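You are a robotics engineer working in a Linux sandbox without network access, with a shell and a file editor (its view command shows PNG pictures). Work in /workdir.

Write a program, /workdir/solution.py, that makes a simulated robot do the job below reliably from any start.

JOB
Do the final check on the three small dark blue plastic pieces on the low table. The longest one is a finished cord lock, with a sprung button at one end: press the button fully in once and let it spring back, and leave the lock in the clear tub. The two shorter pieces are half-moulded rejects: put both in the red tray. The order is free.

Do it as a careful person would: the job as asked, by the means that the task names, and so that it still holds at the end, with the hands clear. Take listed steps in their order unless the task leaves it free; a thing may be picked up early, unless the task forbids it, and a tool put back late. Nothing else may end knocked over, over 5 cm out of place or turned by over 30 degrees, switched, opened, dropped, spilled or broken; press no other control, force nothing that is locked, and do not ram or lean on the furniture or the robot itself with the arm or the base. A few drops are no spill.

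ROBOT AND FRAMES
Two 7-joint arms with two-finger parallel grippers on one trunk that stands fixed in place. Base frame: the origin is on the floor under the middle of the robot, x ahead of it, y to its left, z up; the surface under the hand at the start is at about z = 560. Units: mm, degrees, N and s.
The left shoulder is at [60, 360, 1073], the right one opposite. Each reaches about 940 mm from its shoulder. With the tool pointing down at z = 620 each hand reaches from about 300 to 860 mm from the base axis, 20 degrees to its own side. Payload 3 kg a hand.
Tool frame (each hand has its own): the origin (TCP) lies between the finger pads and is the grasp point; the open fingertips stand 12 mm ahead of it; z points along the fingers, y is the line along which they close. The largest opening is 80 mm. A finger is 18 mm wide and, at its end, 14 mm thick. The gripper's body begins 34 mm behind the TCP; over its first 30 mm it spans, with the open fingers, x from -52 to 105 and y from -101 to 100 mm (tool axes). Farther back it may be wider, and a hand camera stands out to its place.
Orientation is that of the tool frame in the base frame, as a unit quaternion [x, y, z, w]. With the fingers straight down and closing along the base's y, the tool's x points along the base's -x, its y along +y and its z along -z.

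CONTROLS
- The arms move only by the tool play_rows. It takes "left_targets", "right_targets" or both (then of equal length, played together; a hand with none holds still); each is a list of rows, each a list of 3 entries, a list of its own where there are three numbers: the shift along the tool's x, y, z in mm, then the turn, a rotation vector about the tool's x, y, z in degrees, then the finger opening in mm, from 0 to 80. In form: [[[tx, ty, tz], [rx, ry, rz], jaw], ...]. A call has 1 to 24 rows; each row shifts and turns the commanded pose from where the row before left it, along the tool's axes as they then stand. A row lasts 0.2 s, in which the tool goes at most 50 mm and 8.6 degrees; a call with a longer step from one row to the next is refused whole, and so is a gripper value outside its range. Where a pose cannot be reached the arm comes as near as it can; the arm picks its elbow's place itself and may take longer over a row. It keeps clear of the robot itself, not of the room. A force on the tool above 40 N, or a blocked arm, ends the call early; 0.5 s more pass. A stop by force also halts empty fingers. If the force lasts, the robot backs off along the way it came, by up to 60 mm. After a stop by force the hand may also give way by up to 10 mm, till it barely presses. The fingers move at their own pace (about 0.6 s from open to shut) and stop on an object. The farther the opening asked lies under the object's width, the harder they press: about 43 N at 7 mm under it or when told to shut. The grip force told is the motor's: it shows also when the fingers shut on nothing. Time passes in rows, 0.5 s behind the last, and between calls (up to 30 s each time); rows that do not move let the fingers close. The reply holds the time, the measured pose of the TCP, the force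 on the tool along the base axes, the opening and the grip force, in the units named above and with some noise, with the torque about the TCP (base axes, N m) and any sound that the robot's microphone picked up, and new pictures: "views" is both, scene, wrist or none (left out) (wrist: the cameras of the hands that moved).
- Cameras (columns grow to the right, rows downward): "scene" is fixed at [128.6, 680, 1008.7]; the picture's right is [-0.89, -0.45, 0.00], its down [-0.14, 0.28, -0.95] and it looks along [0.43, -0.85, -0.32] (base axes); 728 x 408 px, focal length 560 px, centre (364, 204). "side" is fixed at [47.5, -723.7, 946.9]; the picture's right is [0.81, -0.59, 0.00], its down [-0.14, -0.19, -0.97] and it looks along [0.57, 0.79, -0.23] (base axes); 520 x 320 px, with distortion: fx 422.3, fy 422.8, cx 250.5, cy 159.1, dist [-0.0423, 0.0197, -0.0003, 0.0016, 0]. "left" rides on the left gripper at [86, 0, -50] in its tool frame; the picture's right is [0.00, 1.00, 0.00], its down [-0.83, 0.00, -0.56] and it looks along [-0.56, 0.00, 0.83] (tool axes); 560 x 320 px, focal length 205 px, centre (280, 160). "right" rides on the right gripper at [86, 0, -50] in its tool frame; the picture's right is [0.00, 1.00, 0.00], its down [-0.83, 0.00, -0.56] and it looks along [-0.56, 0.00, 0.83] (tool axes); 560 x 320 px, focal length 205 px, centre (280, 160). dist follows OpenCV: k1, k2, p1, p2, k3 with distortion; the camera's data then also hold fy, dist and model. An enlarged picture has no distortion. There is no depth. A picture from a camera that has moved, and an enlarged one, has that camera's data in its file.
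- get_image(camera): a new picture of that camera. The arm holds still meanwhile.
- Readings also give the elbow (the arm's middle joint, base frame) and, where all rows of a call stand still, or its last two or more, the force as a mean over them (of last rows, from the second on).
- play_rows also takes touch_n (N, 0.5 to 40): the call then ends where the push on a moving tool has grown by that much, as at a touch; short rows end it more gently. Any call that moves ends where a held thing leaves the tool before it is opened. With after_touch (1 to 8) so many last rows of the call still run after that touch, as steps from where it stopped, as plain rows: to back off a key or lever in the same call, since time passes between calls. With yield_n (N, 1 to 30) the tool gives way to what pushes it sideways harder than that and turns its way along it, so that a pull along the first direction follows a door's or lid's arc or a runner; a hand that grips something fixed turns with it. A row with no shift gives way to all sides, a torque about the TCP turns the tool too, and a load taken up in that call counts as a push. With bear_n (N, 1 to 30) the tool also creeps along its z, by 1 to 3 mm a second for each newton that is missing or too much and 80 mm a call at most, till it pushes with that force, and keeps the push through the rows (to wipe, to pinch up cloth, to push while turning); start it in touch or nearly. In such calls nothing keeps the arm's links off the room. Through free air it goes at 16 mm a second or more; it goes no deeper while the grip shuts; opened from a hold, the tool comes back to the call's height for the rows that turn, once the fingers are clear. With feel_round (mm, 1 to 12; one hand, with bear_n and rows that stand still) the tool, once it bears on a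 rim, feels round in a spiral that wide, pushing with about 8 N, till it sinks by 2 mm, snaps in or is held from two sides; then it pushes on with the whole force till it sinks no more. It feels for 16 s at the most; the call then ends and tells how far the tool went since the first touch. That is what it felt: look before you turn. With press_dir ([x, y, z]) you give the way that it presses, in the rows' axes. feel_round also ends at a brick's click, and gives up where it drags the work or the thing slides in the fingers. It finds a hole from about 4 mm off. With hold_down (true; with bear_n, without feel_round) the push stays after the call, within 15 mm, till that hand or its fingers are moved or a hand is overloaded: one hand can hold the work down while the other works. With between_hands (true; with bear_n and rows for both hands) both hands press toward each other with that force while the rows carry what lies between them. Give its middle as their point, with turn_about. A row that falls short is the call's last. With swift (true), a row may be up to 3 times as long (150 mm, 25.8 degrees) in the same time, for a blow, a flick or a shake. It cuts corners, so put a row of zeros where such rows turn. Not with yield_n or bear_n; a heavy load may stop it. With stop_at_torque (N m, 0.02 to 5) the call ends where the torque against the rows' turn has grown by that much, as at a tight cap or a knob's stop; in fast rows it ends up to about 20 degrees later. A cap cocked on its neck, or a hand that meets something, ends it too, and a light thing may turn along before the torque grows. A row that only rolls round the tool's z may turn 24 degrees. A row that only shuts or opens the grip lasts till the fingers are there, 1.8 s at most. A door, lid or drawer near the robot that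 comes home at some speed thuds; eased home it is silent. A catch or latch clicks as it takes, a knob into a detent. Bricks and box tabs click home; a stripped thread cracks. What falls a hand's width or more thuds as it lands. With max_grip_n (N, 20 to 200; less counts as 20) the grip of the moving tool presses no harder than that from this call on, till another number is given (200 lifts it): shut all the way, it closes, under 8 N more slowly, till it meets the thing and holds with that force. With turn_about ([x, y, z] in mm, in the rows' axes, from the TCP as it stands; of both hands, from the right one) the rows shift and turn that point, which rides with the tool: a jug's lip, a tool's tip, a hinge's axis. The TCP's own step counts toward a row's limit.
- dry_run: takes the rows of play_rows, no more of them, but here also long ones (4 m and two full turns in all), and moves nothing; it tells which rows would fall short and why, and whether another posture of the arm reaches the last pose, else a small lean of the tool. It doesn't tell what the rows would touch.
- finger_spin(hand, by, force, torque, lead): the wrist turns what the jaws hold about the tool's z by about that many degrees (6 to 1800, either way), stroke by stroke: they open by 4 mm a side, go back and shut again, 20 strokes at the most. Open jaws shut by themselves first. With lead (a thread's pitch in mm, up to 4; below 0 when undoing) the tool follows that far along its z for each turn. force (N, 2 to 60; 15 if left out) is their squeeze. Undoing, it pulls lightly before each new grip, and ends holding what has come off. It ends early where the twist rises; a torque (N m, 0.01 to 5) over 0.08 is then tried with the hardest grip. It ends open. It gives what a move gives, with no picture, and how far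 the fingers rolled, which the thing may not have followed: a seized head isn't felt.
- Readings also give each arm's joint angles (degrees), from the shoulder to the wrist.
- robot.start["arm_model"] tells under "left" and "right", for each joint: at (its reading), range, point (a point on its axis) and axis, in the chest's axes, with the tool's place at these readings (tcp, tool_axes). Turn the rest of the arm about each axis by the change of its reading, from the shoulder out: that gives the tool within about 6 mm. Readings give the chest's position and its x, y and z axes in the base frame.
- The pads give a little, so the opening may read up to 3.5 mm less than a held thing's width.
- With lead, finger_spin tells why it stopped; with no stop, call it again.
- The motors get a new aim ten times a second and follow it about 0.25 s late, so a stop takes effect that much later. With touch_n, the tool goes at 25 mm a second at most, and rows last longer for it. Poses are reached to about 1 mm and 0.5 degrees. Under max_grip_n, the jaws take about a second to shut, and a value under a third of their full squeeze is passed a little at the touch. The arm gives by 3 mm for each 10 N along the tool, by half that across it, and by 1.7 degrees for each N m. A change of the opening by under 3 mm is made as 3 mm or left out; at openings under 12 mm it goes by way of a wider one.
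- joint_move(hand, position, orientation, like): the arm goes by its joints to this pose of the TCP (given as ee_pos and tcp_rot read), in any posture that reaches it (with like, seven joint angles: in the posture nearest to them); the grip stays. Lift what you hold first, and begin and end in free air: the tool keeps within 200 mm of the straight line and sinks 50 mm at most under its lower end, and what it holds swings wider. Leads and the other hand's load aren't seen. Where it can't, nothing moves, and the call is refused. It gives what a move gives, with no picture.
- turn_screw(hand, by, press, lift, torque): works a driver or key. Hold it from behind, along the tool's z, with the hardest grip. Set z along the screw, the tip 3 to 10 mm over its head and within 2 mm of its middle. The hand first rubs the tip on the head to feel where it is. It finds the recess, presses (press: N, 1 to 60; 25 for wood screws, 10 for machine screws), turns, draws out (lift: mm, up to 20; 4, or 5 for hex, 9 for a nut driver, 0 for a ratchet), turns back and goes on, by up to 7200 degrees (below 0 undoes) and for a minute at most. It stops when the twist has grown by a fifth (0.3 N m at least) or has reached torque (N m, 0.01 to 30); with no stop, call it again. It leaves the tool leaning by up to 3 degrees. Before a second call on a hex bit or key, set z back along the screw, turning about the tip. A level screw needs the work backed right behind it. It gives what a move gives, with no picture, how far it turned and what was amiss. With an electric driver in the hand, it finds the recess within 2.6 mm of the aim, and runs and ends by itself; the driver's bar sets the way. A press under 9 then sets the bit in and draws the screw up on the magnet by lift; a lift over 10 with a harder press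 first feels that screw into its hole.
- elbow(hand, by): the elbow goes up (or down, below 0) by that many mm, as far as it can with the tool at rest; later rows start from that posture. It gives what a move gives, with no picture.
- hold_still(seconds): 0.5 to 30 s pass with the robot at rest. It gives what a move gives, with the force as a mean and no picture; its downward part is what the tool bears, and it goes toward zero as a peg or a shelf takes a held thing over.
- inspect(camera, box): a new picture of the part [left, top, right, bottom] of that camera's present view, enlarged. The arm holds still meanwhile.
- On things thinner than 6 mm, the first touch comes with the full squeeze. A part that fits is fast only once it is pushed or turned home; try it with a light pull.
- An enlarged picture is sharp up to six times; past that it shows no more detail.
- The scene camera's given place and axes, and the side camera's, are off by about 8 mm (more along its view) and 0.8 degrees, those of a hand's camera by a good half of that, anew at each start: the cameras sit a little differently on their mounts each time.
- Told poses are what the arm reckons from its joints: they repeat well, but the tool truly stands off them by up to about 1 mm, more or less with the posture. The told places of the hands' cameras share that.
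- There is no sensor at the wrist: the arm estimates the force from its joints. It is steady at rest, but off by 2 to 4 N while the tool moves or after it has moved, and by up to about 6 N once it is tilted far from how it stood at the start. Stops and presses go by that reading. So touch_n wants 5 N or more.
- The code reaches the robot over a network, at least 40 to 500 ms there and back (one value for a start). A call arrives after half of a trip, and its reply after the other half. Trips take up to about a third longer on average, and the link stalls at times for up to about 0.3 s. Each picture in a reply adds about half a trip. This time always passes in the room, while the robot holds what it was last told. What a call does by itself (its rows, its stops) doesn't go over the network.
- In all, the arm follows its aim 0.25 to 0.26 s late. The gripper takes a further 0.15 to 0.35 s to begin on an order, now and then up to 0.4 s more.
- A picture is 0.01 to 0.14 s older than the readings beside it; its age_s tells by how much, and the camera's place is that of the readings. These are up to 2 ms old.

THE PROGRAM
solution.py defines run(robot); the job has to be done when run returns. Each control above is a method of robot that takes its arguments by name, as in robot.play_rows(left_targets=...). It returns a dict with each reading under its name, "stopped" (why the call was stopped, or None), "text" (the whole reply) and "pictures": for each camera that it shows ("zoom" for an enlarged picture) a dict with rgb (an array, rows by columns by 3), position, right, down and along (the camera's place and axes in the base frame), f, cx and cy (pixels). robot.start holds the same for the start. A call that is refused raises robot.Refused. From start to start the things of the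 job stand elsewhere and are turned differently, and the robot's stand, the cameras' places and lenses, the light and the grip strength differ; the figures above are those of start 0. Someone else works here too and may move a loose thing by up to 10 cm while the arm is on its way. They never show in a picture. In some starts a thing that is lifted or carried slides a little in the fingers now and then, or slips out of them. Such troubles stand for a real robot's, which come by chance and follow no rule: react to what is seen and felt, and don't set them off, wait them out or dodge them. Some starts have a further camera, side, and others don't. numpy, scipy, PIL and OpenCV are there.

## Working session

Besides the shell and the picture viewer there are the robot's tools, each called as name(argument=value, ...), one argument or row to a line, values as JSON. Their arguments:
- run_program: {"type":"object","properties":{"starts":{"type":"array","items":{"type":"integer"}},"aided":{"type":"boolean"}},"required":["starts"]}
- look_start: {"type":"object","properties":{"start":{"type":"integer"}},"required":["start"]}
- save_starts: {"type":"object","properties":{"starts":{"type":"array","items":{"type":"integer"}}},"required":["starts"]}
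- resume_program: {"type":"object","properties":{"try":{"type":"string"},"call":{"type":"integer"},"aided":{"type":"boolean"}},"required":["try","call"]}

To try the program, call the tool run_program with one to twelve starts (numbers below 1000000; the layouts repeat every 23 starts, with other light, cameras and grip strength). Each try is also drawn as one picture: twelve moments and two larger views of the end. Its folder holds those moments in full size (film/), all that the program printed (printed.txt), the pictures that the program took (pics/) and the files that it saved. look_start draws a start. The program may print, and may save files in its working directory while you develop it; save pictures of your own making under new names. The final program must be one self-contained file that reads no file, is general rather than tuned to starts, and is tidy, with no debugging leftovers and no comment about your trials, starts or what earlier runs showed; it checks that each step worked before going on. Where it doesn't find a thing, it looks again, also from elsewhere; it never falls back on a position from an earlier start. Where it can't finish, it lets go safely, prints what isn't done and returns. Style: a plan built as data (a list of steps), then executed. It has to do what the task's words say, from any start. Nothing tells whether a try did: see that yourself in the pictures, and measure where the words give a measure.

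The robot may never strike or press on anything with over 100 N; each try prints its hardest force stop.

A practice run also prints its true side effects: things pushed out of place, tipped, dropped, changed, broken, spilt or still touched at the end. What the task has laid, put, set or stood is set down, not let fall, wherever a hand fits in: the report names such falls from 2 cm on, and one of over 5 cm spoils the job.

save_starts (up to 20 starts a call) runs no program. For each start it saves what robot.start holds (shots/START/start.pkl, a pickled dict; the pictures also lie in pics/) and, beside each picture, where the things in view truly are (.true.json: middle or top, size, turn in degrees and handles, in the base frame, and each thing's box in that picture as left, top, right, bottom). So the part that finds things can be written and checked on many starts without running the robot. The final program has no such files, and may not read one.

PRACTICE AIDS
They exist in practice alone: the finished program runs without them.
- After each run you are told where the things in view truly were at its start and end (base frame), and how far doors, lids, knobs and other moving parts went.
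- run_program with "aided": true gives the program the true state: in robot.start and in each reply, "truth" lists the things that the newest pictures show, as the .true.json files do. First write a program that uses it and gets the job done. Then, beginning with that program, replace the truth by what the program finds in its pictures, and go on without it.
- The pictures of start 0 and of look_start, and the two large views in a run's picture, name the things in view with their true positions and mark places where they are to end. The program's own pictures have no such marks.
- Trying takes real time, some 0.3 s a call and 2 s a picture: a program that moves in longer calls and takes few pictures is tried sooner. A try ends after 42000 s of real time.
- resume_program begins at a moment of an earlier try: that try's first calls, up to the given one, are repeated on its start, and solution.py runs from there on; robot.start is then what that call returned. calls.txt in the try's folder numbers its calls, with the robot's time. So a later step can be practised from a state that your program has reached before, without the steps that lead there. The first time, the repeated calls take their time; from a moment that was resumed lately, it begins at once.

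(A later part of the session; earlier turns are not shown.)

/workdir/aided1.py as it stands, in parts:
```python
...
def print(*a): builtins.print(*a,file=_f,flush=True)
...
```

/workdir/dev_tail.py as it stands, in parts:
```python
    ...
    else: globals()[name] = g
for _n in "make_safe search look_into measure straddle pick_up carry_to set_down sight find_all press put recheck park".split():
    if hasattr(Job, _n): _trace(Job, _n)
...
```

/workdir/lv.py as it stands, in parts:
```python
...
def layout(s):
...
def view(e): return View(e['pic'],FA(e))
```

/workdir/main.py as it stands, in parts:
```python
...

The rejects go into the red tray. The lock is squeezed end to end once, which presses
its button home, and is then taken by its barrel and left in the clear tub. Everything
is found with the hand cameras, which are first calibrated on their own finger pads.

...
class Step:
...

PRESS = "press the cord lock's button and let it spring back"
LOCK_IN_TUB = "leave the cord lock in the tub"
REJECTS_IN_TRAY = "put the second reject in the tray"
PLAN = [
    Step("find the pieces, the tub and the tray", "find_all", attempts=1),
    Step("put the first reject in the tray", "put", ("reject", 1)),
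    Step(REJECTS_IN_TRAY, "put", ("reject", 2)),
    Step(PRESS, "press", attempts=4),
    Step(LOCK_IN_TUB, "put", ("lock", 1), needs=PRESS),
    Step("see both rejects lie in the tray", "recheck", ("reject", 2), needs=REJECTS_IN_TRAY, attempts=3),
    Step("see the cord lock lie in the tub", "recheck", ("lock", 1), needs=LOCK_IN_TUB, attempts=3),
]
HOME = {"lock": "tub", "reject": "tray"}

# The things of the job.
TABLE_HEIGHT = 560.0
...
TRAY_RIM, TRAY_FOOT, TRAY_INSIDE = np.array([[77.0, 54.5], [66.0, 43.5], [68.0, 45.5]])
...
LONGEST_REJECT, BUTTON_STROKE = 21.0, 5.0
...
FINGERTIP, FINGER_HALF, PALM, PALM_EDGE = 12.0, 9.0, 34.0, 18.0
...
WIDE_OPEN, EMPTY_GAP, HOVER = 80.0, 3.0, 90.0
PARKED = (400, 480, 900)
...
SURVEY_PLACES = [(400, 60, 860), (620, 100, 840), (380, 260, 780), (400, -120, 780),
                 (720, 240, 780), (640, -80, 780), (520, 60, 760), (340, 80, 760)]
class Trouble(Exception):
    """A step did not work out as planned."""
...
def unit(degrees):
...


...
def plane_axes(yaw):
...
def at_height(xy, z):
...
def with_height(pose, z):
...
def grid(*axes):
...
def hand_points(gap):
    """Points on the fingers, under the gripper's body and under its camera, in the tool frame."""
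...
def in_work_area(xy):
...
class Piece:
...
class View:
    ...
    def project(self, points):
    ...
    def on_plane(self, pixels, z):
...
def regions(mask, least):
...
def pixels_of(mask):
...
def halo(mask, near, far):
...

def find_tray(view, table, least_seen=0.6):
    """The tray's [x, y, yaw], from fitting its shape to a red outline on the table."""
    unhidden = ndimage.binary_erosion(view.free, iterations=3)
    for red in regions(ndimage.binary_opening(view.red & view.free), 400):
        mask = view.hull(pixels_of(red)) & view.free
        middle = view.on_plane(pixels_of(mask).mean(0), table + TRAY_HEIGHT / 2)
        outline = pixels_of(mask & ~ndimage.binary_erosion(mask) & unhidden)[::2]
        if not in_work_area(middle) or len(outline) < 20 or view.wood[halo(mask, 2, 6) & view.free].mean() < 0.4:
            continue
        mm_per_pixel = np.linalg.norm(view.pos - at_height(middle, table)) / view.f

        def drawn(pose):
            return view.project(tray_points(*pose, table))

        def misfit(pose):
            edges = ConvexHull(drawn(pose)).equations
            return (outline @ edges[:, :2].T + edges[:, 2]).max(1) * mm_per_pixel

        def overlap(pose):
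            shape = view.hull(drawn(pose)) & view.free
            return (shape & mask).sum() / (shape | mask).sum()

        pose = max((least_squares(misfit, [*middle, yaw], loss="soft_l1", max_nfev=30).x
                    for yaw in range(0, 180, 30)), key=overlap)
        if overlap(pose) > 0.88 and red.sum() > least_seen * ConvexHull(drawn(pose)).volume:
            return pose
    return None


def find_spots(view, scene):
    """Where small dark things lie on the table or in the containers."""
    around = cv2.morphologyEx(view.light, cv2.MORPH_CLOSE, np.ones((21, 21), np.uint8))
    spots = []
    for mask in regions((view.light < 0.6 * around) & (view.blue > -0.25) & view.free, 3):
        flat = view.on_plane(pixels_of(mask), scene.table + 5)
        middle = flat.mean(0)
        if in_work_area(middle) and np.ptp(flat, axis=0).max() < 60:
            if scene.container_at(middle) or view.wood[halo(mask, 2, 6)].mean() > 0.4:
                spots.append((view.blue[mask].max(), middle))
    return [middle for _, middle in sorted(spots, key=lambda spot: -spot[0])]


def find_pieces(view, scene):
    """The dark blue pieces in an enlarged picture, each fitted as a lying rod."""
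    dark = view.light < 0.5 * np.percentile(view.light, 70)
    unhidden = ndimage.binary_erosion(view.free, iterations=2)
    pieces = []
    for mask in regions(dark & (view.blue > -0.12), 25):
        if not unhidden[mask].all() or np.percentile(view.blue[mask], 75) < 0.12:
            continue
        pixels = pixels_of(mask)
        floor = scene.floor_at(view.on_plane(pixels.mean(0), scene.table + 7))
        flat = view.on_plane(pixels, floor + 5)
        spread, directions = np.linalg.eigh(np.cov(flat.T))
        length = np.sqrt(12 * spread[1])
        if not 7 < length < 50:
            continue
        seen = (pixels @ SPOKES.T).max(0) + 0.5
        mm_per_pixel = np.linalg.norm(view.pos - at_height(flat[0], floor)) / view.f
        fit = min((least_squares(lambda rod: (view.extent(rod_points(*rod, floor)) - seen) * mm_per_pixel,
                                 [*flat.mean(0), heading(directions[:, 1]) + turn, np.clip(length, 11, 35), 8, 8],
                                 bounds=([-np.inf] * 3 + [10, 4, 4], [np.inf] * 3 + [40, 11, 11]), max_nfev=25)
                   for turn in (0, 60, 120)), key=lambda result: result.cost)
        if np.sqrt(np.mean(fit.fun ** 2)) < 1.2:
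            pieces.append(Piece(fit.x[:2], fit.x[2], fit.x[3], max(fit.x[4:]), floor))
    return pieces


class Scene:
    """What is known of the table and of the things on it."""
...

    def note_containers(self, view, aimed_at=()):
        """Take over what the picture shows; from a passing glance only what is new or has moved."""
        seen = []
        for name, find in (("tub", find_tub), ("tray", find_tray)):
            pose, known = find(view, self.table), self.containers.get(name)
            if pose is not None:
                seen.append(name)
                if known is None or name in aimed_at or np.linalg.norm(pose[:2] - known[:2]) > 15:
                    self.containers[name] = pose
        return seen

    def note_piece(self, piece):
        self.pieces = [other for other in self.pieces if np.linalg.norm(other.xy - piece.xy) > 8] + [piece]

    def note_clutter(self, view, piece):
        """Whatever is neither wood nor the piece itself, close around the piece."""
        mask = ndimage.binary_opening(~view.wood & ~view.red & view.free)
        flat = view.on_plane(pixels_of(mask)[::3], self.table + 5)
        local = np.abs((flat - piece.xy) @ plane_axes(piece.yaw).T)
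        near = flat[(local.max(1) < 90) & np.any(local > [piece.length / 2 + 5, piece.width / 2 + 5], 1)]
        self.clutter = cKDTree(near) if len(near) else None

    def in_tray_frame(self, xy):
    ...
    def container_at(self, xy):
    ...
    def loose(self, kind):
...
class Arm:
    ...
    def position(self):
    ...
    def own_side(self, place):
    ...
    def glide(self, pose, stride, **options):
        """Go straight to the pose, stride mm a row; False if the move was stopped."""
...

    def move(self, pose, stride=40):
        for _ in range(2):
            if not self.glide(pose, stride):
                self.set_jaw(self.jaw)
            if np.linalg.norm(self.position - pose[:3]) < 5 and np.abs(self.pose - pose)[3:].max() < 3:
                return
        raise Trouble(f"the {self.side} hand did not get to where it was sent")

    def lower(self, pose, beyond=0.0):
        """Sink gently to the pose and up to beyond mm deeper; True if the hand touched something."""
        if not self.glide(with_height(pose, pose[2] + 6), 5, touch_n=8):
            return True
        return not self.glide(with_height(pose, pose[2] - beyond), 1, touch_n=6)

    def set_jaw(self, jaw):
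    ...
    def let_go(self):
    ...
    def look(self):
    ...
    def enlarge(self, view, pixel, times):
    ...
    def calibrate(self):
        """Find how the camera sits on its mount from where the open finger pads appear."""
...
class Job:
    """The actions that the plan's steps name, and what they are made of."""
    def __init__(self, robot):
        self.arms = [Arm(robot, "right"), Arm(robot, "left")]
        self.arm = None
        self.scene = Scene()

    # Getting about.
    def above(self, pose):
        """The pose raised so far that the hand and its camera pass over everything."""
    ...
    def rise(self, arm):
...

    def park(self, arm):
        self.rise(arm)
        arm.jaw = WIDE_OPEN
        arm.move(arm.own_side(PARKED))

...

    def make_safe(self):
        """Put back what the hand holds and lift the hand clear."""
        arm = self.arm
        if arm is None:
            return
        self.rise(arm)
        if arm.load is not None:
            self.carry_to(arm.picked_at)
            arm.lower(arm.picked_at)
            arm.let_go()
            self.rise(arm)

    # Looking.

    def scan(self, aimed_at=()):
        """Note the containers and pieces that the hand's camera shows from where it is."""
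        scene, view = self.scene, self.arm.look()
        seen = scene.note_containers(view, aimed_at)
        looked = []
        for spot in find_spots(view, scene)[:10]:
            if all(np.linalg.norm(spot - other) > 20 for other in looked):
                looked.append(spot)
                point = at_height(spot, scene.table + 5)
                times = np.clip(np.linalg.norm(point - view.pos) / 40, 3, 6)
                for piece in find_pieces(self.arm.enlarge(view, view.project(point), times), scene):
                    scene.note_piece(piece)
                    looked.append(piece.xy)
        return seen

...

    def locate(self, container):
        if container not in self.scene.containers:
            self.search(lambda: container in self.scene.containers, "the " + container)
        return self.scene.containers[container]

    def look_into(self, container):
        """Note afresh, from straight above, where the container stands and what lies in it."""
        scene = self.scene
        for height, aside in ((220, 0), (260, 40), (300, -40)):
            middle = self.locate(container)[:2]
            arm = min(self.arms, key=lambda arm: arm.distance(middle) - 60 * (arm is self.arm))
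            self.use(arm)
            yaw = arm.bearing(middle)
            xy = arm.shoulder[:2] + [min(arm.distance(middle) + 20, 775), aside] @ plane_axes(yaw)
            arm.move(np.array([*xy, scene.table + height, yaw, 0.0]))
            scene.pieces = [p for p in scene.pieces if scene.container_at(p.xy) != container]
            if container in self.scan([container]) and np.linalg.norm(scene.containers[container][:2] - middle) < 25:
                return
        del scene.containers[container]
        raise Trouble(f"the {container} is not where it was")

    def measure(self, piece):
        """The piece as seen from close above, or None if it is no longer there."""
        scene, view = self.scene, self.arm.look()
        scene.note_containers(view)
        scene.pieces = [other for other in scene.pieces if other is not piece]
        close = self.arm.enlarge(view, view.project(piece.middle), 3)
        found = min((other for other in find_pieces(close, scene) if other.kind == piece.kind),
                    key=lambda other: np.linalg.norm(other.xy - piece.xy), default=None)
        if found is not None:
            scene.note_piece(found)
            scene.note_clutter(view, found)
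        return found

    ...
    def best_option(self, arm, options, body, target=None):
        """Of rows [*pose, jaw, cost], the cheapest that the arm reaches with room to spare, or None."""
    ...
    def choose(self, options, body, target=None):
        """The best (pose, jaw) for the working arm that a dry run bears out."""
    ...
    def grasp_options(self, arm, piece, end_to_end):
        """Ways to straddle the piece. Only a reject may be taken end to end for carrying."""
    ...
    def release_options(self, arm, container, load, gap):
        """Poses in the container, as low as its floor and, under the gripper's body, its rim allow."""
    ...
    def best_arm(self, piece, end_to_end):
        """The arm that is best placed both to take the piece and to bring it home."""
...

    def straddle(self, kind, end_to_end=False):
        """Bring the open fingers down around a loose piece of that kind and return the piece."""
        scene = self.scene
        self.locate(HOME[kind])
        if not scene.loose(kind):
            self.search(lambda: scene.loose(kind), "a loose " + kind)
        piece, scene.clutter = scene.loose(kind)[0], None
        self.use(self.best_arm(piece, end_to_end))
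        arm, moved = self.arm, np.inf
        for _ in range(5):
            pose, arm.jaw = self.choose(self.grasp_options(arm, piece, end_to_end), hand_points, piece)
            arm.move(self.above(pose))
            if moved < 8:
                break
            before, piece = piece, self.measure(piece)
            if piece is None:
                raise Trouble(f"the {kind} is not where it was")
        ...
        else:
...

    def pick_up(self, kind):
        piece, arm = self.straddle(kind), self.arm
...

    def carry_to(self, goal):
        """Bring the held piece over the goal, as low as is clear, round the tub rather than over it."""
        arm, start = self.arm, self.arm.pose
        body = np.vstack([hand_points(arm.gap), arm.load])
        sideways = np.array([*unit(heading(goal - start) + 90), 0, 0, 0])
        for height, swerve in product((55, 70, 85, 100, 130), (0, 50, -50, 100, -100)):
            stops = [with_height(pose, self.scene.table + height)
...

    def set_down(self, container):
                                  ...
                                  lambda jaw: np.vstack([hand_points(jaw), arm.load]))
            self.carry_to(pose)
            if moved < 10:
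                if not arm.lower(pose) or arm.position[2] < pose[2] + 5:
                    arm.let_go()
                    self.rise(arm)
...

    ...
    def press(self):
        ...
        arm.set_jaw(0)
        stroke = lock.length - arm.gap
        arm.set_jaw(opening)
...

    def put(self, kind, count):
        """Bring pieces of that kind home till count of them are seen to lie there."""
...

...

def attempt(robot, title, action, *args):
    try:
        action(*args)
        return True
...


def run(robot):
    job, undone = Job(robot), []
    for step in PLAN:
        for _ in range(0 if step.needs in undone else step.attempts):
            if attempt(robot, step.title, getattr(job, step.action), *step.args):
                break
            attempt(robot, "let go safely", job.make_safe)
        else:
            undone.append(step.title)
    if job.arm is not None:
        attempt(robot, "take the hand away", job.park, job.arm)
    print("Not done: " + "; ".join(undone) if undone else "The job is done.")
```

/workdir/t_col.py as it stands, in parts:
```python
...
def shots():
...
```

```bash
cd /workdir && sed -i 's/def find_tray(view, table, least_seen=0.6)/def find_tray(view, table)/; s/red.sum() > least_seen \* /red.sum() > 0.6 * /' main.py && cat > t_spot.py <<'EOF'
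from lv import *
import t_col,t_main
def cands(view):
    around = cv2.morphologyEx(view.light, cv2.MORPH_CLOSE, np.ones((21, 21), np.uint8))
    for mask in regions((view.light < 0.6 * around) & (view.blue > -0.25) & view.free, 3):
        flat = view.on_plane(pixels_of(mask), 565)
        middle = flat.mean(0)
        if in_work_area(middle) and np.ptp(flat, axis=0).max() < 60:
            h=halo(mask,2,6)
            yield middle,[view.blue[mask].max(),(view.light/around)[mask].min(),view.wood[h].mean(),(view.light[h]>0.55*around[mask].mean()).mean(),around[mask].mean()/np.percentile(view.light,70),mask.sum()*(np.linalg.norm(view.pos-at_height(middle,565))/view.f)**2]
T_,F_,miss=[],[],[]
for s,h,e,T in t_col.shots():
    v=view(e); l=T['finished cord lock']; c=np.array(l['centre'][:2]); A=plane_axes(l['yaw']-90)
    P={'lock':c+4*A[0],'barrel':c+np.array([-20,80])@A,'plunger':c+np.array([-20,-80])@A}
    C=list(cands(v)); used=set()
    for n,p in P.items():
        px=v.project(at_height(p,565))
        if not(15<px[0]<545 and 15<px[1]<305 and v.free[int(px[1]),int(px[0])]): 
            used|={i for i,(m,f) in enumerate(C) if np.linalg.norm(m-p)<35}; continue
        k=[i for i,(m,f) in enumerate(C) if np.linalg.norm(m-p)<35]
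        if k: T_.append(max((C[i][1] for i in k),key=lambda f:f[5])); used|=set(k)
        else: miss.append((s,h,n,px))
    F_+=[f for i,(m,f) in enumerate(C) if i not in used]
T_,F_=np.array(T_),np.array(F_)
print('blue dark wood lighthalo aroundrel area'); print(len(T_),len(F_),miss)
print(np.percentile(T_,[0,1,5,50,100],axis=0)); F_=F_[F_[:,2]>0.4]; print(len(F_)); print(np.percentile(F_,[0,25,50,75,95,100],axis=0))
for th in (0.7,0.8,0.9): print(th,(F_[:,3]>th).sum(),(T_[:,3]>th).mean(), ((F_[:,3]>th)&(F_[:,4]>0.6)).sum())
EOF
python3 t_spot.py
```

```text
blue dark wood lighthalo aroundrel area
350 1771 [(8, 'left', 'plunger', array([97.8 , 80.35])), (1021, 'left', 'plunger', array([124.97,  95.56])), (1037, 'left', 'plunger', array([135.96,  86.42])), (1060, 'left', 'plunger', array([115.99,  73.73])), (1070, 'left', 'plunger', array([109.87,  89.39]))]
[[  -0.23    0.02    1.      0.81    0.82   14.31]
 [  -0.21    0.04    1.      0.87    0.84   25.47]
 [  -0.11    0.04    1.      0.91    0.91   53.97]
 [   0.27    0.13    1.      1.      1.01  292.79]
 [   0.5     0.42    1.      1.      1.2  1171.62]]
1234
[[  -0.25    0.07    0.4     0.      0.23   10.33]
 [  -0.2     0.36    0.51    0.57    0.35   35.38]
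 [  -0.15    0.44    0.57    0.7     0.59   87.99]
 [  -0.03    0.49    0.7     0.88    0.97  207.65]
 [   0.13    0.55    0.93    1.      1.16  994.41]
 [   0.26    0.59    1.      1.      1.39 3497.7 ]]
0.7 614 1.0 317
0.8 451 1.0 271
0.9 276 0.9657142857142857 204
```

```bash
cd /workdir && python3 - <<'EOF'
s=open('main.py').read()
def rep(a,b,n=1):
    global s
    assert s.count(a)>=1,a
    s=s.replace(a,b)
def between(a,b,new):
    global s
    i=s.index(a); j=s.index(b,i); s=s[:i]+new+s[j:]

between('PLAN = [','HOME =','''PLAN = [
    Step("find the pieces, the tub and the tray", "find_all", attempts=1),
    Step(PRESS, "press"),
    Step("see that the button has sprung back", "check_button", needs=PRESS, attempts=3),
    Step(LOCK_IN_TUB, "put", ("lock", 1), needs=PRESS),
    Step("put the first reject in the tray", "put", ("reject", 1)),
    Step(REJECTS_IN_TRAY, "put", ("reject", 2)),
    Step("see both rejects lie in the tray", "recheck", ("reject", 2), needs=REJECTS_IN_TRAY, attempts=3),
    Step("see the cord lock lie in the tub", "recheck", ("lock", 1), needs=LOCK_IN_TUB, attempts=3),
    Step("take the hands away", "withdraw", attempts=2),
]
''')
rep('''PRESS = "press the cord lock's button and let it spring back"''','''PRESS = "press the cord lock's button fully in"''')
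rep('''The rejects go into the red tray. The lock is squeezed end to end once, which presses
its button home, and is then taken by its barrel and left in the clear tub. Everything
is found with the hand cameras, which are first calibrated on their own finger pads.''','''The lock is squeezed end to end once, which presses its button home, and is then taken
by its barrel and left in the clear tub. The rejects go into the red tray. Everything
is found with the hand cameras, which are first calibrated on their own finger pads.''')

between('def find_spots','def find_pieces','''def find_spots(view, scene):
    """Where small dark things lie on the table or in the containers, the likeliest pieces first."""
    shade = view.light / (cv2.morphologyEx(view.light, cv2.MORPH_CLOSE, np.ones((21, 21), np.uint8)) + 1)
    spots = []
    for mask in regions((shade < 0.6) & (view.blue > -0.3) & view.free, 3):
        flat = view.on_plane(pixels_of(mask), scene.table + 5)
        middle = flat.mean(0)
        if in_work_area(middle) and np.ptp(flat, axis=0).max() < 60:
            ground = 1.0 if scene.container_at(middle) else view.wood[halo(mask, 2, 6)].mean()
            if ground > 0.3:
                spots.append((ground + view.blue[mask].max() - shade[mask].min(), middle))
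    return [middle for _, middle in sorted(spots, key=lambda spot: -spot[0])]


''')

between('    def note_containers','    def note_piece','''    def note_containers(self, view, aimed_at=()):
        """Take over what the picture shows; from a passing glance only what is new or has moved."""
        seen = []
        for name, find in (("tub", find_tub), ("tray", find_tray)):
            pose, known = find(view, self.table), self.containers.get(name)
            if pose is not None:
                seen.append(name)
                if known is not None and np.linalg.norm(pose[:2] - known[:2]) > 20:
                    self.forget(name)
                if name in aimed_at or name not in self.containers:
                    self.containers[name] = pose
        return seen

    def forget_contents(self, container):
        self.pieces = [piece for piece in self.pieces if self.container_at(piece.xy) != container]

    def forget(self, container):
        self.forget_contents(container)
        self.containers.pop(container, None)

''')

between('    def move(self','    def lower','''    def move(self, pose, stride=40):
        for _ in range(2):
            if np.linalg.norm(self.position - pose[:3]) < 0.5 and np.abs(self.pose - pose)[3:].max() < 0.5:
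                return
            if not self.glide(pose, stride):
                reason = self.readings["stopped"]
                self.set_jaw(self.jaw)
                raise Trouble(reason)
            if np.linalg.norm(self.position - pose[:3]) < 5 and np.abs(self.pose - pose)[3:].max() < 3:
                return
        raise Trouble(f"the {self.side} hand did not get to where it was sent")

'''.replace('''            if np.linalg.norm(self.position - pose[:3]) < 0.5 and np.abs(self.pose - pose)[3:].max() < 0.5:
                return
''',''))

between('    def park(self','    # Looking.','''    def make_safe(self):
        """Lift the working hand clear; what it still holds is first put back where it lay."""
        arm = self.arm
        self.rise(arm)
        if arm.load is not None:
            arm.move(self.above(arm.picked_at), stride=25)
            arm.lower(arm.picked_at)
            arm.let_go()
            self.rise(arm)

    def park(self, arm):
        arm.jaw = WIDE_OPEN
        arm.move(arm.own_side(PARKED))
        self.parked.add(arm)

    def use(self, arm):
        """Work with this arm from now on, with the other one out of its way."""
        self.make_safe()
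        for other in set(self.arms) - self.parked - {arm}:
            self.park(other)
        self.parked.discard(arm)
        self.arm = arm
        if not arm.calibrated:
            arm.calibrate()

''')
rep('''        self.arm = None
        self.scene = Scene()
''','''        self.arm, self.parked = self.arms[0], set()
        self.scene = Scene()
        self.pressed_length = None
''')

between('    def scan(self','    def locate','''    def scan(self, aimed_at, worth_a_look):
        """Note the containers and pieces that the hand's camera shows from where it is."""
        scene, view = self.scene, self.arm.look()
        seen = scene.note_containers(view, aimed_at)
        looked = []
        for spot in find_spots(view, scene):
            if len(looked) < 12 and worth_a_look(spot) and all(np.linalg.norm(spot - xy) > 20 for xy in looked):
                looked.append(spot)
                point = at_height(spot, scene.table + 5)
                times = np.clip(np.linalg.norm(point - view.pos) / 40, 3, 6)
                for piece in find_pieces(self.arm.enlarge(view, view.project(point), times), scene):
                    scene.note_piece(piece)
                    looked.append(piece.xy)
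        return seen

    def search(self, found, what, least=1):
        """Look over the table from one place after another, with either hand, till found() holds."""
        scene = self.scene
        scene.pieces = []
        for arm in sorted(self.arms, key=lambda arm: arm is not self.arm):
            self.use(arm)
            arm.jaw = WIDE_OPEN
            for count, place in enumerate(SURVEY_PLACES, 1):
                arm.move(arm.own_side(place))
                self.scan(HOME.values() if count == least else (), lambda _: len(scene.pieces) < 3 or not found())
                if count >= least and found():
                    return
        raise Trouble(f"could not find {what}")

''')
between('            scene.pieces = [p for p in scene.pieces if scene.container_at(p.xy) != container]','    def measure','''            scene.forget_contents(container)
            seen = self.scan([container], lambda spot: scene.container_at(spot) == container)
            if container in seen and np.linalg.norm(scene.containers[container][:2] - middle) < 25:
                return
        scene.forget(container)
        raise Trouble(f"the {container} is not where it was")

''')

between('    def straddle','    def pick_up','''    def hover_over(self, kind, end_to_end=False):
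        """Bring the open fingers over a loose piece of that kind; return it and the pose that straddles it."""
        scene = self.scene
        if not scene.loose(kind):
            self.search(lambda: scene.loose(kind), "a loose " + kind)
        piece, scene.clutter = scene.loose(kind)[0], None
        self.use(self.best_arm(piece, end_to_end))
        arm, moved = self.arm, np.inf
        for _ in range(5):
            pose, arm.jaw = self.choose(self.grasp_options(arm, piece, end_to_end), hand_points, piece)
            arm.move(self.above(pose))
            if moved < 8:
                return piece, pose
            before, piece = piece, self.measure(piece)
            if piece is None:
                raise Trouble(f"the {kind} is not where it was")
            moved = np.linalg.norm(piece.xy - before.xy)
        raise Trouble(f"the {kind} does not lie still")

    def straddle(self, kind, end_to_end=False):
        """Bring the open fingers down around a loose piece, just off the table, and return the piece."""
        self.locate(HOME[kind])
        piece, pose = self.hover_over(kind, end_to_end)
        touched = self.arm.lower(pose, beyond=12)
        error = self.arm.position[2] - pose[2]
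        if not touched or error > 3.5:
            raise Trouble("the fingertips did not come down on the table")
        self.scene.table += error
        self.arm.move(with_height(pose, self.arm.position[2] + 1), stride=5)
        return piece

''')
rep('''        body = np.vstack([hand_points(arm.gap), arm.load])
''','''        dangling = arm.load.mean(0) + [0, 0, np.ptp(arm.load, axis=0).max() / 2]
        body = np.vstack([hand_points(arm.gap), arm.load, dangling])
''')
rep("product((55, 70, 85, 100, 130),","product((58, 72, 86, 100, 130),")
rep('''            self.carry_to(pose)
            if moved < 10:
''','''            if moved < 10:
                arm.move(with_height(pose, arm.position[2]), stride=25)
XX''')
s=s.replace('''            if moved < 10:
                arm.move(with_height(pose, arm.position[2]), stride=25)
XX''','''            self.carry_to(pose)
            if moved < 10:
''')
rep('''                return
        raise Trouble(f"the {container} is not where it was")

    # The plan''','''                return
        self.scene.forget(container)
        raise Trouble(f"the {container} is not where it was")

    # The plan''')
between('        stroke = lock.length - arm.gap','    def put(','''        self.pressed_length = arm.gap
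        arm.set_jaw(opening)
        if not BUTTON_STROKE - 1.5 < lock.length - self.pressed_length < BUTTON_STROKE + 5:
            raise Trouble("the button was not pressed home")

    def check_button(self):
        lock, _ = self.hover_over("lock")
        if lock.length < self.pressed_length + BUTTON_STROKE / 2:
            raise Trouble("the lock is still as short as when it was squeezed")

''')
between('\n\ndef attempt(','@@END@@' if False else 'def run(robot)','''
    def withdraw(self):
        self.make_safe()
        self.park(self.arm)


''')
i=s.index('def run(robot)')
s=s[:i]+'''def run(robot):
    job, undone = Job(robot), []
    for step in PLAN:
        for _ in range(0 if step.needs in undone else step.attempts):
            try:
                job.make_safe()
                getattr(job, step.action)(*step.args)
                break
            except (Trouble, robot.Refused) as trouble:
                print(f"{step.title}: {trouble}")
        else:
            undone.append(step.title)
    print("Not done: " + "; ".join(undone) if undone else "The job is done.")
'''
s=s.replace('''    def withdraw(self):
        self.make_safe()
''','''    def withdraw(self):
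''')
open('main.py','w').write(s)
EOF
sed -i 's/"make_safe search look_into measure straddle/"search look_into measure hover_over check_button straddle/' dev_tail.py
cat > t_plan.py <<'EOF'
# kinematic feasibility of grasp + release after a thing was moved or a piece was dropped
from lv import *
import sys,collections,time
class Rb: start=pickle.load(open('shots/0/start.pkl','rb'))
rng=np.random.default_rng(1)
def setup(s):
    T=layout(s); j=Job(Rb); sc=j.scene; l=T['finished cord lock']; c=np.array(l['centre'][:2]); y=l['yaw']-90; A=plane_axes(y)
    sc.pieces=[Piece(c+4*A[0],y,31.3,9.6,560.),Piece(c+np.array([-20,80])@A,y,13.6,9.6,560.),Piece(c+np.array([-20,-80])@A,y,10.8,7.5,560.)]
    t=T['red parts tray']; sc.containers={'tub':np.array([*T['empty clear tub']['centre'][:2],0.]),'tray':np.array([*t['centre'][:2],t['yaw']])}
    return j
def feasible(j,p,e2e=False):
    load = grid([-p.length / 2, p.length / 2], [0], [FINGERTIP + 1]); G=False
    for a in j.arms:
        g=j.best_option(a,j.grasp_options(a,p,e2e),hand_points,p)
        if g is None: continue
        G=True
        if e2e or j.best_option(a,j.release_options(a,HOME[p.kind],load,p.width),hand_points) is not None: return 'ok'
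    return 'norelease' if G else 'nograsp'
def free(sc,xy,m):
    return np.linalg.norm(xy-sc.containers['tub'][:2])>m[0] and (sc.in_tray_frame(xy)-TRAY_RIM).max()>m[1]
C=collections.defaultdict(collections.Counter); t0=time.time()
for it in range(int(sys.argv[1])):
    s=it%23
    for k in range(3):
        j=setup(s); sc=j.scene; p=sc.pieces[k]; p.xy=p.xy+rng.uniform(30,100)*unit(rng.uniform(0,360))
        if free(sc,p.xy,(90,18)):
            r=feasible(j,p); C['moved',k][r]+=1
            if r!='ok': print('moved',s,k,r,p.xy,np.linalg.norm(p.xy-sc.containers['tub'][:2]).round())
            if k==0: C['moved press'][feasible(j,p,True)]+=1
        j=setup(s); sc=j.scene; p=sc.pieces[k]; h=sc.containers[HOME[p.kind]][:2]
        p.xy=p.xy+rng.uniform(0,1)*(h-p.xy)+rng.normal(0,12,2); p.yaw+=rng.normal(0,30)
        if sc.container_at(p.xy)==HOME[p.kind]: C['slip',k]['home']+=1
        elif free(sc,p.xy,(71 if k else 62,0)): C['slip',k][feasible(j,p)]+=1
    for n,k in(('tub',0),('tray',1)):
        j=setup(s); sc=j.scene; sc.containers[n][:2]+=rng.uniform(30,100)*unit(rng.uniform(0,360))
        if free(sc,sc.pieces[k].xy,(90,18)):
            r=feasible(j,sc.pieces[k]); C['moved',n][r]+=1
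            if r!='ok': print('moved',s,n,r,sc.containers[n])
for k,v in C.items(): print(k,dict(v))
print(time.time()-t0)
EOF
timeout 560 python3 t_plan.py 92
```

```text
moved 3 tray norelease [868.92 -17.58 -51.  ]
moved 9 tub nograsp [557.37 176.66   0.  ]
moved 17 tub nograsp [510.67 198.2    0.  ]
moved 9 0 nograsp [540.23  71.19] 148.0
moved 9 tub nograsp [563.37 159.29   0.  ]
moved 6 tub norelease [893.69 -14.51   0.  ]
moved 9 tub nograsp [548.77 152.32   0.  ]
moved 17 tub nograsp [554.8  130.88   0.  ]
moved 20 tub nograsp [520.17  73.68   0.  ]
moved 3 tray norelease [ 889.73 -150.63  -51.  ]
moved 21 tray norelease [900.3  -86.89 -21.  ]
('moved', 0) {'ok': 90, 'nograsp': 1}
moved press {'ok': 84, 'nograsp': 7}
('slip', 0) {'ok': 46, 'home': 25, 'nograsp': 16}
('moved', 1) {'ok': 91}
('slip', 1) {'ok': 68, 'nograsp': 7, 'home': 14}
('moved', 2) {'ok': 91}
('slip', 2) {'ok': 56, 'home': 23, 'nograsp': 7}
('moved', 'tub') {'ok': 85, 'nograsp': 6, 'norelease': 1}
('moved', 'tray') {'ok': 89, 'norelease': 3}
51.06223511695862
```

```bash
cd /workdir && cat main.py dev_tail.py > solution.py && python3 -c "import solution"
```

```text
(no output)
```

run_program(
  starts=[2001,2002,2003,2004,2005,2006,2007,2008,2009,2010,2011,2012],
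)

```text
start 2001: the program ran to its end; ended at 153 s after 127 calls; force stops 0; side effects: none; picture: runs/013_start2001/film.png
truly, at the start (base frame, mm): finished cord lock middle [493.0, -19.0, 565.0], turned 92.0 degrees; cord lock button middle [504.0, -19.0, 565.0], slid to -0.0 (shut 0.0, open 5.0); empty clear tub middle [766.0, 78.0, 591.0], turned -69.0 degrees; half-moulded barrel middle [471.0, 60.0, 565.0], turned 92.0 degrees; red parts tray middle [815.0, -165.0, 577.0], turned 63.0 degrees; half-moulded plunger middle [475.0, -100.0, 563.0], turned 92.0 degrees; parcel scale middle [632.0, 365.0, 575.0], turned 92.0 degrees; wing nut middle [593.0, -16.0, 570.0], turned 92.0 degrees; parcel scale tare button middle [771.0, 456.0, 591.0], slid to -0.0 (shut 0.0, open 2.0)
truly, at the end (base frame, mm): finished cord lock middle [743.0, 77.0, 569.0], turned 73.0 degrees; cord lock button middle [754.0, 74.0, 569.0], slid to -0.0 (shut 0.0, open 5.0); empty clear tub middle [766.0, 78.0, 591.0], turned -69.0 degrees; half-moulded barrel middle [817.0, -192.0, 569.0], turned 59.0 degrees; red parts tray middle [815.0, -165.0, 577.0], turned 63.0 degrees; half-moulded plunger middle [798.0, -173.0, 568.0], turned 61.0 degrees; parcel scale middle [632.0, 365.0, 575.0], turned 92.0 degrees
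truly, parts that move: cord lock button slides from 0 (shut) to 5 (open) mm: -0 at the start, -0 to 5 on the way, -0 at the end; parcel scale tare button slides from 0 (shut) to 2 (open) mm: -0 at the start, -0 to -0 on the way, -0 at the end
The job is done.
t=153 calls=127 pics=35 cpu=9

start 2002: the program ran to its end; ended at 144 s after 132 calls; force stops 0; side effects: none; picture: runs/013_start2002/film.png
truly, at the start (base frame, mm): finished cord lock middle [458.0, -51.0, 565.0], turned 85.0 degrees; cord lock button middle [470.0, -52.0, 565.0], slid to -0.0 (shut 0.0, open 5.0); empty clear tub middle [727.0, 53.0, 591.0], turned 144.0 degrees; half-moulded barrel middle [446.0, 30.0, 565.0], turned 85.0 degrees; red parts tray middle [657.0, -163.0, 577.0], turned 175.0 degrees; parcel scale middle [644.0, 313.0, 575.0], turned 85.0 degrees; wing nut middle [558.0, -61.0, 570.0], turned 85.0 degrees; parcel scale tare button middle [794.0, 386.0, 591.0], slid to -0.0 (shut 0.0, open 2.0)
truly, at the end (base frame, mm): finished cord lock middle [720.0, 54.0, 569.0], turned 65.0 degrees; cord lock button middle [730.0, 49.0, 569.0], slid to -0.0 (shut 0.0, open 5.0); empty clear tub middle [727.0, 53.0, 591.0], turned 144.0 degrees; half-moulded barrel middle [654.0, -161.0, 569.0], turned 129.0 degrees; red parts tray middle [657.0, -163.0, 577.0], turned 175.0 degrees; parcel scale middle [644.0, 313.0, 575.0], turned 85.0 degrees
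truly, parts that move: cord lock button slides from 0 (shut) to 5 (open) mm: -0 at the start, -0 to 5 on the way, -0 at the end; parcel scale tare button slides from 0 (shut) to 2 (open) mm: -0 at the start, -0 to -0 on the way, -0 at the end
The job is done.
t=144 calls=132 pics=39 cpu=7

start 2003: the program ran to its end; ended at 153 s after 132 calls; force stops 0; side effects: none; picture: runs/013_start2003/film.png
truly, at the start (base frame, mm): finished cord lock middle [520.0, 14.0, 565.0], turned 94.0 degrees; cord lock button middle [531.0, 15.0, 565.0], slid to -0.0 (shut 0.0, open 5.0); empty clear tub middle [788.0, 108.0, 591.0], turned -175.0 degrees; half-moulded barrel middle [495.0, 93.0, 565.0], turned 94.0 degrees; red parts tray middle [721.0, -136.0, 577.0], turned 94.0 degrees; half-moulded plunger middle [505.0, -67.0, 563.0], turned 94.0 degrees; parcel scale middle [645.0, 403.0, 575.0], turned 94.0 degrees; wing nut middle [620.0, 21.0, 570.0], turned 94.0 degrees; parcel scale tare button middle [780.0, 500.0, 591.0], slid to -0.0 (shut 0.0, open 2.0)
truly, at the end (base frame, mm): finished cord lock middle [763.0, 116.0, 569.0], turned 71.0 degrees; cord lock button middle [774.0, 113.0, 569.0], slid to -0.0 (shut 0.0, open 5.0); empty clear tub middle [788.0, 108.0, 591.0], turned -175.0 degrees; half-moulded barrel middle [718.0, -110.0, 569.0], turned 154.0 degrees; red parts tray middle [721.0, -136.0, 577.0], turned 94.0 degrees; half-moulded plunger middle [720.0, -141.0, 567.0], turned -169.0 degrees; parcel scale middle [645.0, 403.0, 575.0], turned 94.0 degrees
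truly, parts that move: cord lock button slides from 0 (shut) to 5 (open) mm: -0 at the start, -0 to 5 on the way, -0 at the end; parcel scale tare button slides from 0 (shut) to 2 (open) mm: -0 at the start, -0 to -0 on the way, -0 at the end
The job is done.
t=153 calls=132 pics=40 cpu=7

start 2004: the program ran to its end; ended at 177 s after 129 calls; force stops 0; side effects: none; picture: runs/013_start2004/film.png
truly, at the start (base frame, mm): finished cord lock middle [461.0, 26.0, 565.0], turned 93.0 degrees; empty clear tub middle [714.0, 98.0, 591.0], turned -84.0 degrees; half-moulded barrel middle [436.0, 105.0, 565.0], turned 93.0 degrees; red parts tray middle [824.0, -93.0, 577.0], turned -51.0 degrees; half-moulded plunger middle [446.0, -55.0, 563.0], turned 93.0 degrees; parcel scale middle [589.0, 414.0, 575.0], turned 93.0 degrees; parcel scale tare button middle [726.0, 509.0, 591.0], slid to -0.0 (shut 0.0, open 2.0); wing nut middle [561.0, 32.0, 570.0], turned 93.0 degrees
truly, at the end (base frame, mm): finished cord lock middle [711.0, 103.0, 569.0], turned 69.0 degrees; cord lock button middle [721.0, 99.0, 569.0], slid to -0.0 (shut 0.0, open 5.0); empty clear tub middle [714.0, 98.0, 591.0], turned -84.0 degrees; half-moulded barrel middle [825.0, -74.0, 569.0], turned 129.0 degrees; red parts tray middle [824.0, -93.0, 577.0], turned -51.0 degrees; parcel scale middle [589.0, 414.0, 575.0], turned 93.0 degrees; parcel scale tare button middle [726.0, 509.0, 591.0], slid to -0.0 (shut 0.0, open 2.0)
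truly, parts that move: parcel scale tare button slides from 0 (shut) to 2 (open) mm: -0 at the start, -0 to -0 on the way, -0 at the end; cord lock button slides from 0 (shut) to 5 (open) mm: -0 at the start, -0 to 5 on the way, -0 at the end
The job is done.
t=177 calls=129 pics=36 cpu=6

start 2005: the program ran to its end; ended at 201 s after 130 calls; force stops 0; side effects: none; picture: runs/013_start2005/film.png
truly, at the start (base frame, mm): finished cord lock middle [471.0, 82.0, 565.0], turned 96.0 degrees; empty clear tub middle [664.0, 204.0, 591.0], turned 1.0 degrees; half-moulded barrel middle [444.0, 160.0, 565.0], turned 96.0 degrees; red parts tray middle [603.0, -130.0, 577.0], turned 121.0 degrees; half-moulded plunger middle [459.0, 0.0, 563.0], turned 96.0 degrees; parcel scale middle [584.0, 475.0, 575.0], turned 96.0 degrees; wing nut middle [571.0, 92.0, 570.0], turned 96.0 degrees; parcel scale tare button middle [717.0, 575.0, 591.0], slid to -0.0 (shut 0.0, open 2.0)
truly, at the end (base frame, mm): finished cord lock middle [658.0, 207.0, 569.0], turned 78.0 degrees; cord lock button middle [669.0, 205.0, 569.0], slid to -0.0 (shut 0.0, open 5.0); empty clear tub middle [664.0, 204.0, 591.0], turned 1.0 degrees; half-moulded barrel middle [584.0, -106.0, 569.0], turned 23.0 degrees; red parts tray middle [603.0, -130.0, 577.0], turned 121.0 degrees; half-moulded plunger middle [603.0, -129.0, 568.0], turned 49.0 degrees; parcel scale middle [584.0, 475.0, 575.0], turned 96.0 degrees; cord lock barrel middle [535.0, -855.0, 725.0], turned 8.0 degrees; cord lock barrel middle [502.0, -866.0, 725.0], turned 131.0 degrees
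truly, parts that move: parcel scale tare button slides from 0 (shut) to 2 (open) mm: -0 at the start, -0 to -0 on the way, -0 at the end; cord lock button slides from 0 (shut) to 5 (open) mm: -0 at the start, -0 to 5 on the way, -0 at the end
The job is done.
t=201 calls=130 pics=36 cpu=7

start 2006: the program ran to its end; ended at 175 s after 130 calls; force stops 0; side effects: none; picture: runs/013_start2006/film.png
truly, at the start (base frame, mm): finished cord lock middle [500.0, -29.0, 565.0], turned 84.0 degrees; empty clear tub middle [701.0, 80.0, 591.0], turned 92.0 degrees; half-moulded barrel middle [488.0, 53.0, 565.0], turned 84.0 degrees; red parts tray middle [586.0, -250.0, 577.0], turned 20.0 degrees; parcel scale middle [689.0, 333.0, 575.0], turned 84.0 degrees; parcel scale tare button middle [839.0, 405.0, 591.0], slid to -0.0 (shut 0.0, open 2.0); wing nut middle [599.0, -39.0, 570.0], turned 84.0 degrees
truly, at the end (base frame, mm): finished cord lock middle [697.0, 81.0, 569.0], turned 67.0 degrees; cord lock button middle [707.0, 76.0, 569.0], slid to -0.0 (shut 0.0, open 5.0); empty clear tub middle [701.0, 80.0, 591.0], turned 92.0 degrees; half-moulded barrel middle [613.0, -238.0, 569.0], turned 102.0 degrees; red parts tray middle [586.0, -250.0, 577.0], turned 20.0 degrees; half-moulded plunger middle [584.0, -249.0, 568.0], turned 100.0 degrees
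truly, parts that move: parcel scale tare button slides from 0 (shut) to 2 (open) mm: -0 at the start, -0 to -0 on the way, -0 at the end; cord lock button slides from 0 (shut) to 5 (open) mm: -0 at the start, -0 to 5 on the way, -0 at the end
The job is done.
t=175 calls=130 pics=37 cpu=6

start 2007: the program ran to its end; ended at 135 s after 116 calls; force stops 0; side effects: none; picture: runs/013_start2007/film.png
truly, at the start (base frame, mm): finished cord lock middle [540.0, -42.0, 565.0], turned 85.0 degrees; cord lock button middle [551.0, -43.0, 565.0], slid to -0.0 (shut 0.0, open 5.0); empty clear tub middle [809.0, -26.0, 591.0], turned -104.0 degrees; half-moulded barrel middle [527.0, 39.0, 565.0], turned 85.0 degrees; red parts tray middle [705.0, -230.0, 577.0], turned 79.0 degrees; half-moulded plunger middle [514.0, -120.0, 563.0], turned 85.0 degrees; parcel scale middle [721.0, 324.0, 575.0], turned 85.0 degrees; wing nut middle [640.0, -50.0, 570.0], turned 85.0 degrees; parcel scale tare button middle [869.0, 400.0, 591.0], slid to -0.0 (shut 0.0, open 2.0)
truly, at the end (base frame, mm): finished cord lock middle [800.0, -29.0, 569.0], turned 114.0 degrees; cord lock button middle [810.0, -24.0, 569.0], slid to -0.0 (shut 0.0, open 5.0); empty clear tub middle [809.0, -26.0, 591.0], turned -104.0 degrees; half-moulded barrel middle [711.0, -204.0, 569.0], turned 147.0 degrees; red parts tray middle [705.0, -230.0, 577.0], turned 79.0 degrees
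truly, parts that move: cord lock button slides from 0 (shut) to 5 (open) mm: -0 at the start, -0 to 5 on the way, -0 at the end; parcel scale tare button slides from 0 (shut) to 2 (open) mm: -0 at the start, -0 to -0 on the way, -0 at the end
The job is done.
t=135 calls=116 pics=30 cpu=7

start 2008: the program ran to its end; ended at 160 s after 130 calls; force stops 0; side effects: none; picture: runs/013_start2008/film.png
truly, at the start (base frame, mm): finished cord lock middle [450.0, 73.0, 565.0], turned 95.0 degrees; cord lock button middle [461.0, 74.0, 565.0], slid to -0.0 (shut 0.0, open 5.0); empty clear tub middle [689.0, 148.0, 591.0], turned 171.0 degrees; half-moulded barrel middle [423.0, 151.0, 565.0], turned 95.0 degrees; red parts tray middle [759.0, -70.0, 577.0], turned -82.0 degrees; half-moulded plunger middle [438.0, -9.0, 563.0], turned 95.0 degrees; wing nut middle [550.0, 82.0, 570.0], turned 95.0 degrees; parcel scale middle [565.0, 465.0, 575.0], turned 95.0 degrees
truly, at the end (base frame, mm): finished cord lock middle [684.0, 153.0, 569.0], turned 71.0 degrees; cord lock button middle [695.0, 149.0, 569.0], slid to -0.0 (shut 0.0, open 5.0); empty clear tub middle [689.0, 148.0, 591.0], turned 171.0 degrees; half-moulded barrel middle [756.0, -78.0, 569.0], turned 113.0 degrees; red parts tray middle [760.0, -69.0, 577.0], turned -82.0 degrees; half-moulded plunger middle [779.0, -53.0, 568.0], turned 103.0 degrees; parcel scale middle [565.0, 465.0, 575.0], turned 95.0 degrees; cord lock barrel middle [509.0, -865.0, 725.0], turned 8.0 degrees
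truly, parts that move: cord lock button slides from 0 (shut) to 5 (open) mm: -0 at the start, -0 to 5 on the way, -0 at the end; parcel scale tare button slides from 0 (shut) to 2 (open) mm: -0 at the start, -0 to -0 on the way, -0 at the end
The job is done.
t=160 calls=130 pics=38 cpu=14

start 2009: the program ran to its end; ended at 223 s after 132 calls; force stops 0; side effects: none; picture: runs/013_start2009/film.png
truly, at the start (base frame, mm): finished cord lock middle [496.0, 37.0, 565.0], turned 97.0 degrees; cord lock button middle [508.0, 38.0, 565.0], slid to -0.0 (shut 0.0, open 5.0); empty clear tub middle [734.0, 174.0, 591.0], turned 61.0 degrees; half-moulded barrel middle [467.0, 114.0, 565.0], turned 97.0 degrees; red parts tray middle [770.0, -85.0, 577.0], turned 93.0 degrees; half-moulded plunger middle [486.0, -45.0, 563.0], turned 97.0 degrees; parcel scale middle [601.0, 432.0, 575.0], turned 97.0 degrees; wing nut middle [596.0, 48.0, 570.0], turned 97.0 degrees; parcel scale tare button middle [732.0, 535.0, 591.0], slid to -0.0 (shut 0.0, open 2.0)
truly, at the end (base frame, mm): finished cord lock middle [729.0, 175.0, 569.0], turned 75.0 degrees; cord lock button middle [740.0, 172.0, 569.0], slid to -0.0 (shut 0.0, open 5.0); empty clear tub middle [734.0, 174.0, 591.0], turned 61.0 degrees; half-moulded barrel middle [774.0, -82.0, 569.0], turned 111.0 degrees; red parts tray middle [770.0, -85.0, 577.0], turned 93.0 degrees; half-moulded plunger middle [750.0, -86.0, 568.0], turned 92.0 degrees; parcel scale middle [601.0, 432.0, 575.0], turned 97.0 degrees
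truly, parts that move: cord lock button slides from 0 (shut) to 5 (open) mm: -0 at the start, -0 to 5 on the way, -0 at the end; parcel scale tare button slides from 0 (shut) to 2 (open) mm: -0 at the start, -0 to -0 on the way, -0 at the end
The job is done.
t=223 calls=132 pics=40 cpu=7

start 2010: the program ran to its end; ended at 162 s after 127 calls; force stops 0; side effects: none; picture: runs/013_start2010/film.png
truly, at the start (base frame, mm): finished cord lock middle [505.0, 62.0, 565.0], turned 92.0 degrees; cord lock button middle [517.0, 62.0, 565.0], slid to -0.0 (shut 0.0, open 5.0); empty clear tub middle [577.0, 215.0, 591.0], turned 1.0 degrees; half-moulded barrel middle [483.0, 142.0, 565.0], turned 92.0 degrees; red parts tray middle [713.0, -123.0, 577.0], turned 176.0 degrees; half-moulded plunger middle [487.0, -18.0, 563.0], turned 92.0 degrees; parcel scale middle [645.0, 446.0, 575.0], turned 92.0 degrees; wing nut middle [605.0, 65.0, 570.0], turned 92.0 degrees; parcel scale tare button middle [785.0, 537.0, 591.0], slid to -0.0 (shut 0.0, open 2.0)
truly, at the end (base frame, mm): finished cord lock middle [574.0, 215.0, 569.0], turned 74.0 degrees; cord lock button middle [585.0, 212.0, 569.0], slid to -0.0 (shut 0.0, open 5.0); empty clear tub middle [577.0, 215.0, 591.0], turned 1.0 degrees; half-moulded barrel middle [740.0, -126.0, 569.0], turned 110.0 degrees; red parts tray middle [713.0, -123.0, 577.0], turned 176.0 degrees; parcel scale middle [645.0, 446.0, 575.0], turned 92.0 degrees; cord lock barrel middle [504.0, -877.0, 725.0], turned 4.0 degrees
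truly, parts that move: cord lock button slides from 0 (shut) to 5 (open) mm: -0 at the start, -0 to 5 on the way, -0 at the end; parcel scale tare button slides from 0 (shut) to 2 (open) mm: -0 at the start, -0 to -0 on the way, -0 at the end
The job is done.
t=162 calls=127 pics=35 cpu=6

start 2011: the program ran to its end; ended at 170 s after 128 calls; force stops 0; side effects: none; picture: runs/013_start2011/film.png
truly, at the start (base frame, mm): finished cord lock middle [468.0, 58.0, 565.0], turned 92.0 degrees; cord lock button middle [479.0, 58.0, 565.0], slid to -0.0 (shut 0.0, open 5.0); empty clear tub middle [627.0, 193.0, 591.0], turned 97.0 degrees; half-moulded barrel middle [446.0, 137.0, 565.0], turned 92.0 degrees; red parts tray middle [706.0, -131.0, 577.0], turned 32.0 degrees; half-moulded plunger middle [450.0, -23.0, 563.0], turned 92.0 degrees; parcel scale middle [608.0, 442.0, 575.0], turned 92.0 degrees; wing nut middle [568.0, 60.0, 570.0], turned 92.0 degrees
truly, at the end (base frame, mm): finished cord lock middle [621.0, 196.0, 569.0], turned 73.0 degrees; cord lock button middle [632.0, 192.0, 569.0], slid to -0.0 (shut 0.0, open 5.0); empty clear tub middle [627.0, 193.0, 591.0], turned 97.0 degrees; half-moulded barrel middle [728.0, -115.0, 569.0], turned 109.0 degrees; red parts tray middle [706.0, -131.0, 577.0], turned 32.0 degrees; half-moulded plunger middle [703.0, -130.0, 567.0], turned 110.0 degrees; parcel scale middle [608.0, 442.0, 575.0], turned 92.0 degrees
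truly, parts that move: cord lock button slides from 0 (shut) to 5 (open) mm: -0 at the start, -0 to 5 on the way, -0 at the end
The job is done.
t=170 calls=128 pics=36 cpu=6

start 2012: the program ran to its end; ended at 186 s after 130 calls; force stops 0; side effects: none; picture: runs/013_start2012/film.png
truly, at the start (base frame, mm): finished cord lock middle [453.0, 7.0, 565.0], turned 95.0 degrees; cord lock button middle [464.0, 8.0, 565.0], slid to -0.0 (shut 0.0, open 5.0); empty clear tub middle [693.0, 64.0, 591.0], turned -161.0 degrees; half-moulded barrel middle [426.0, 86.0, 565.0], turned 95.0 degrees; red parts tray middle [714.0, -137.0, 577.0], turned 52.0 degrees; parcel scale middle [572.0, 398.0, 575.0], turned 95.0 degrees; wing nut middle [552.0, 15.0, 570.0], turned 95.0 degrees; parcel scale tare button middle [707.0, 496.0, 591.0], slid to -0.0 (shut 0.0, open 2.0)
truly, at the end (base frame, mm): finished cord lock middle [691.0, 65.0, 569.0], turned 65.0 degrees; cord lock button middle [701.0, 60.0, 569.0], slid to -0.0 (shut 0.0, open 5.0); empty clear tub middle [693.0, 64.0, 591.0], turned -161.0 degrees; half-moulded barrel middle [713.0, -138.0, 569.0], turned 109.0 degrees; red parts tray middle [714.0, -137.0, 577.0], turned 52.0 degrees; half-moulded plunger middle [691.0, -165.0, 568.0], turned 130.0 degrees; parcel scale middle [572.0, 398.0, 575.0], turned 95.0 degrees
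truly, parts that move: cord lock button slides from 0 (shut) to 5 (open) mm: -0 at the start, -0 to 5 on the way, -0 at the end; parcel scale tare button slides from 0 (shut) to 2 (open) mm: -0 at the start, -0 to -0 on the way, -0 at the end
The job is done.
t=186 calls=130 pics=38 cpu=6
```

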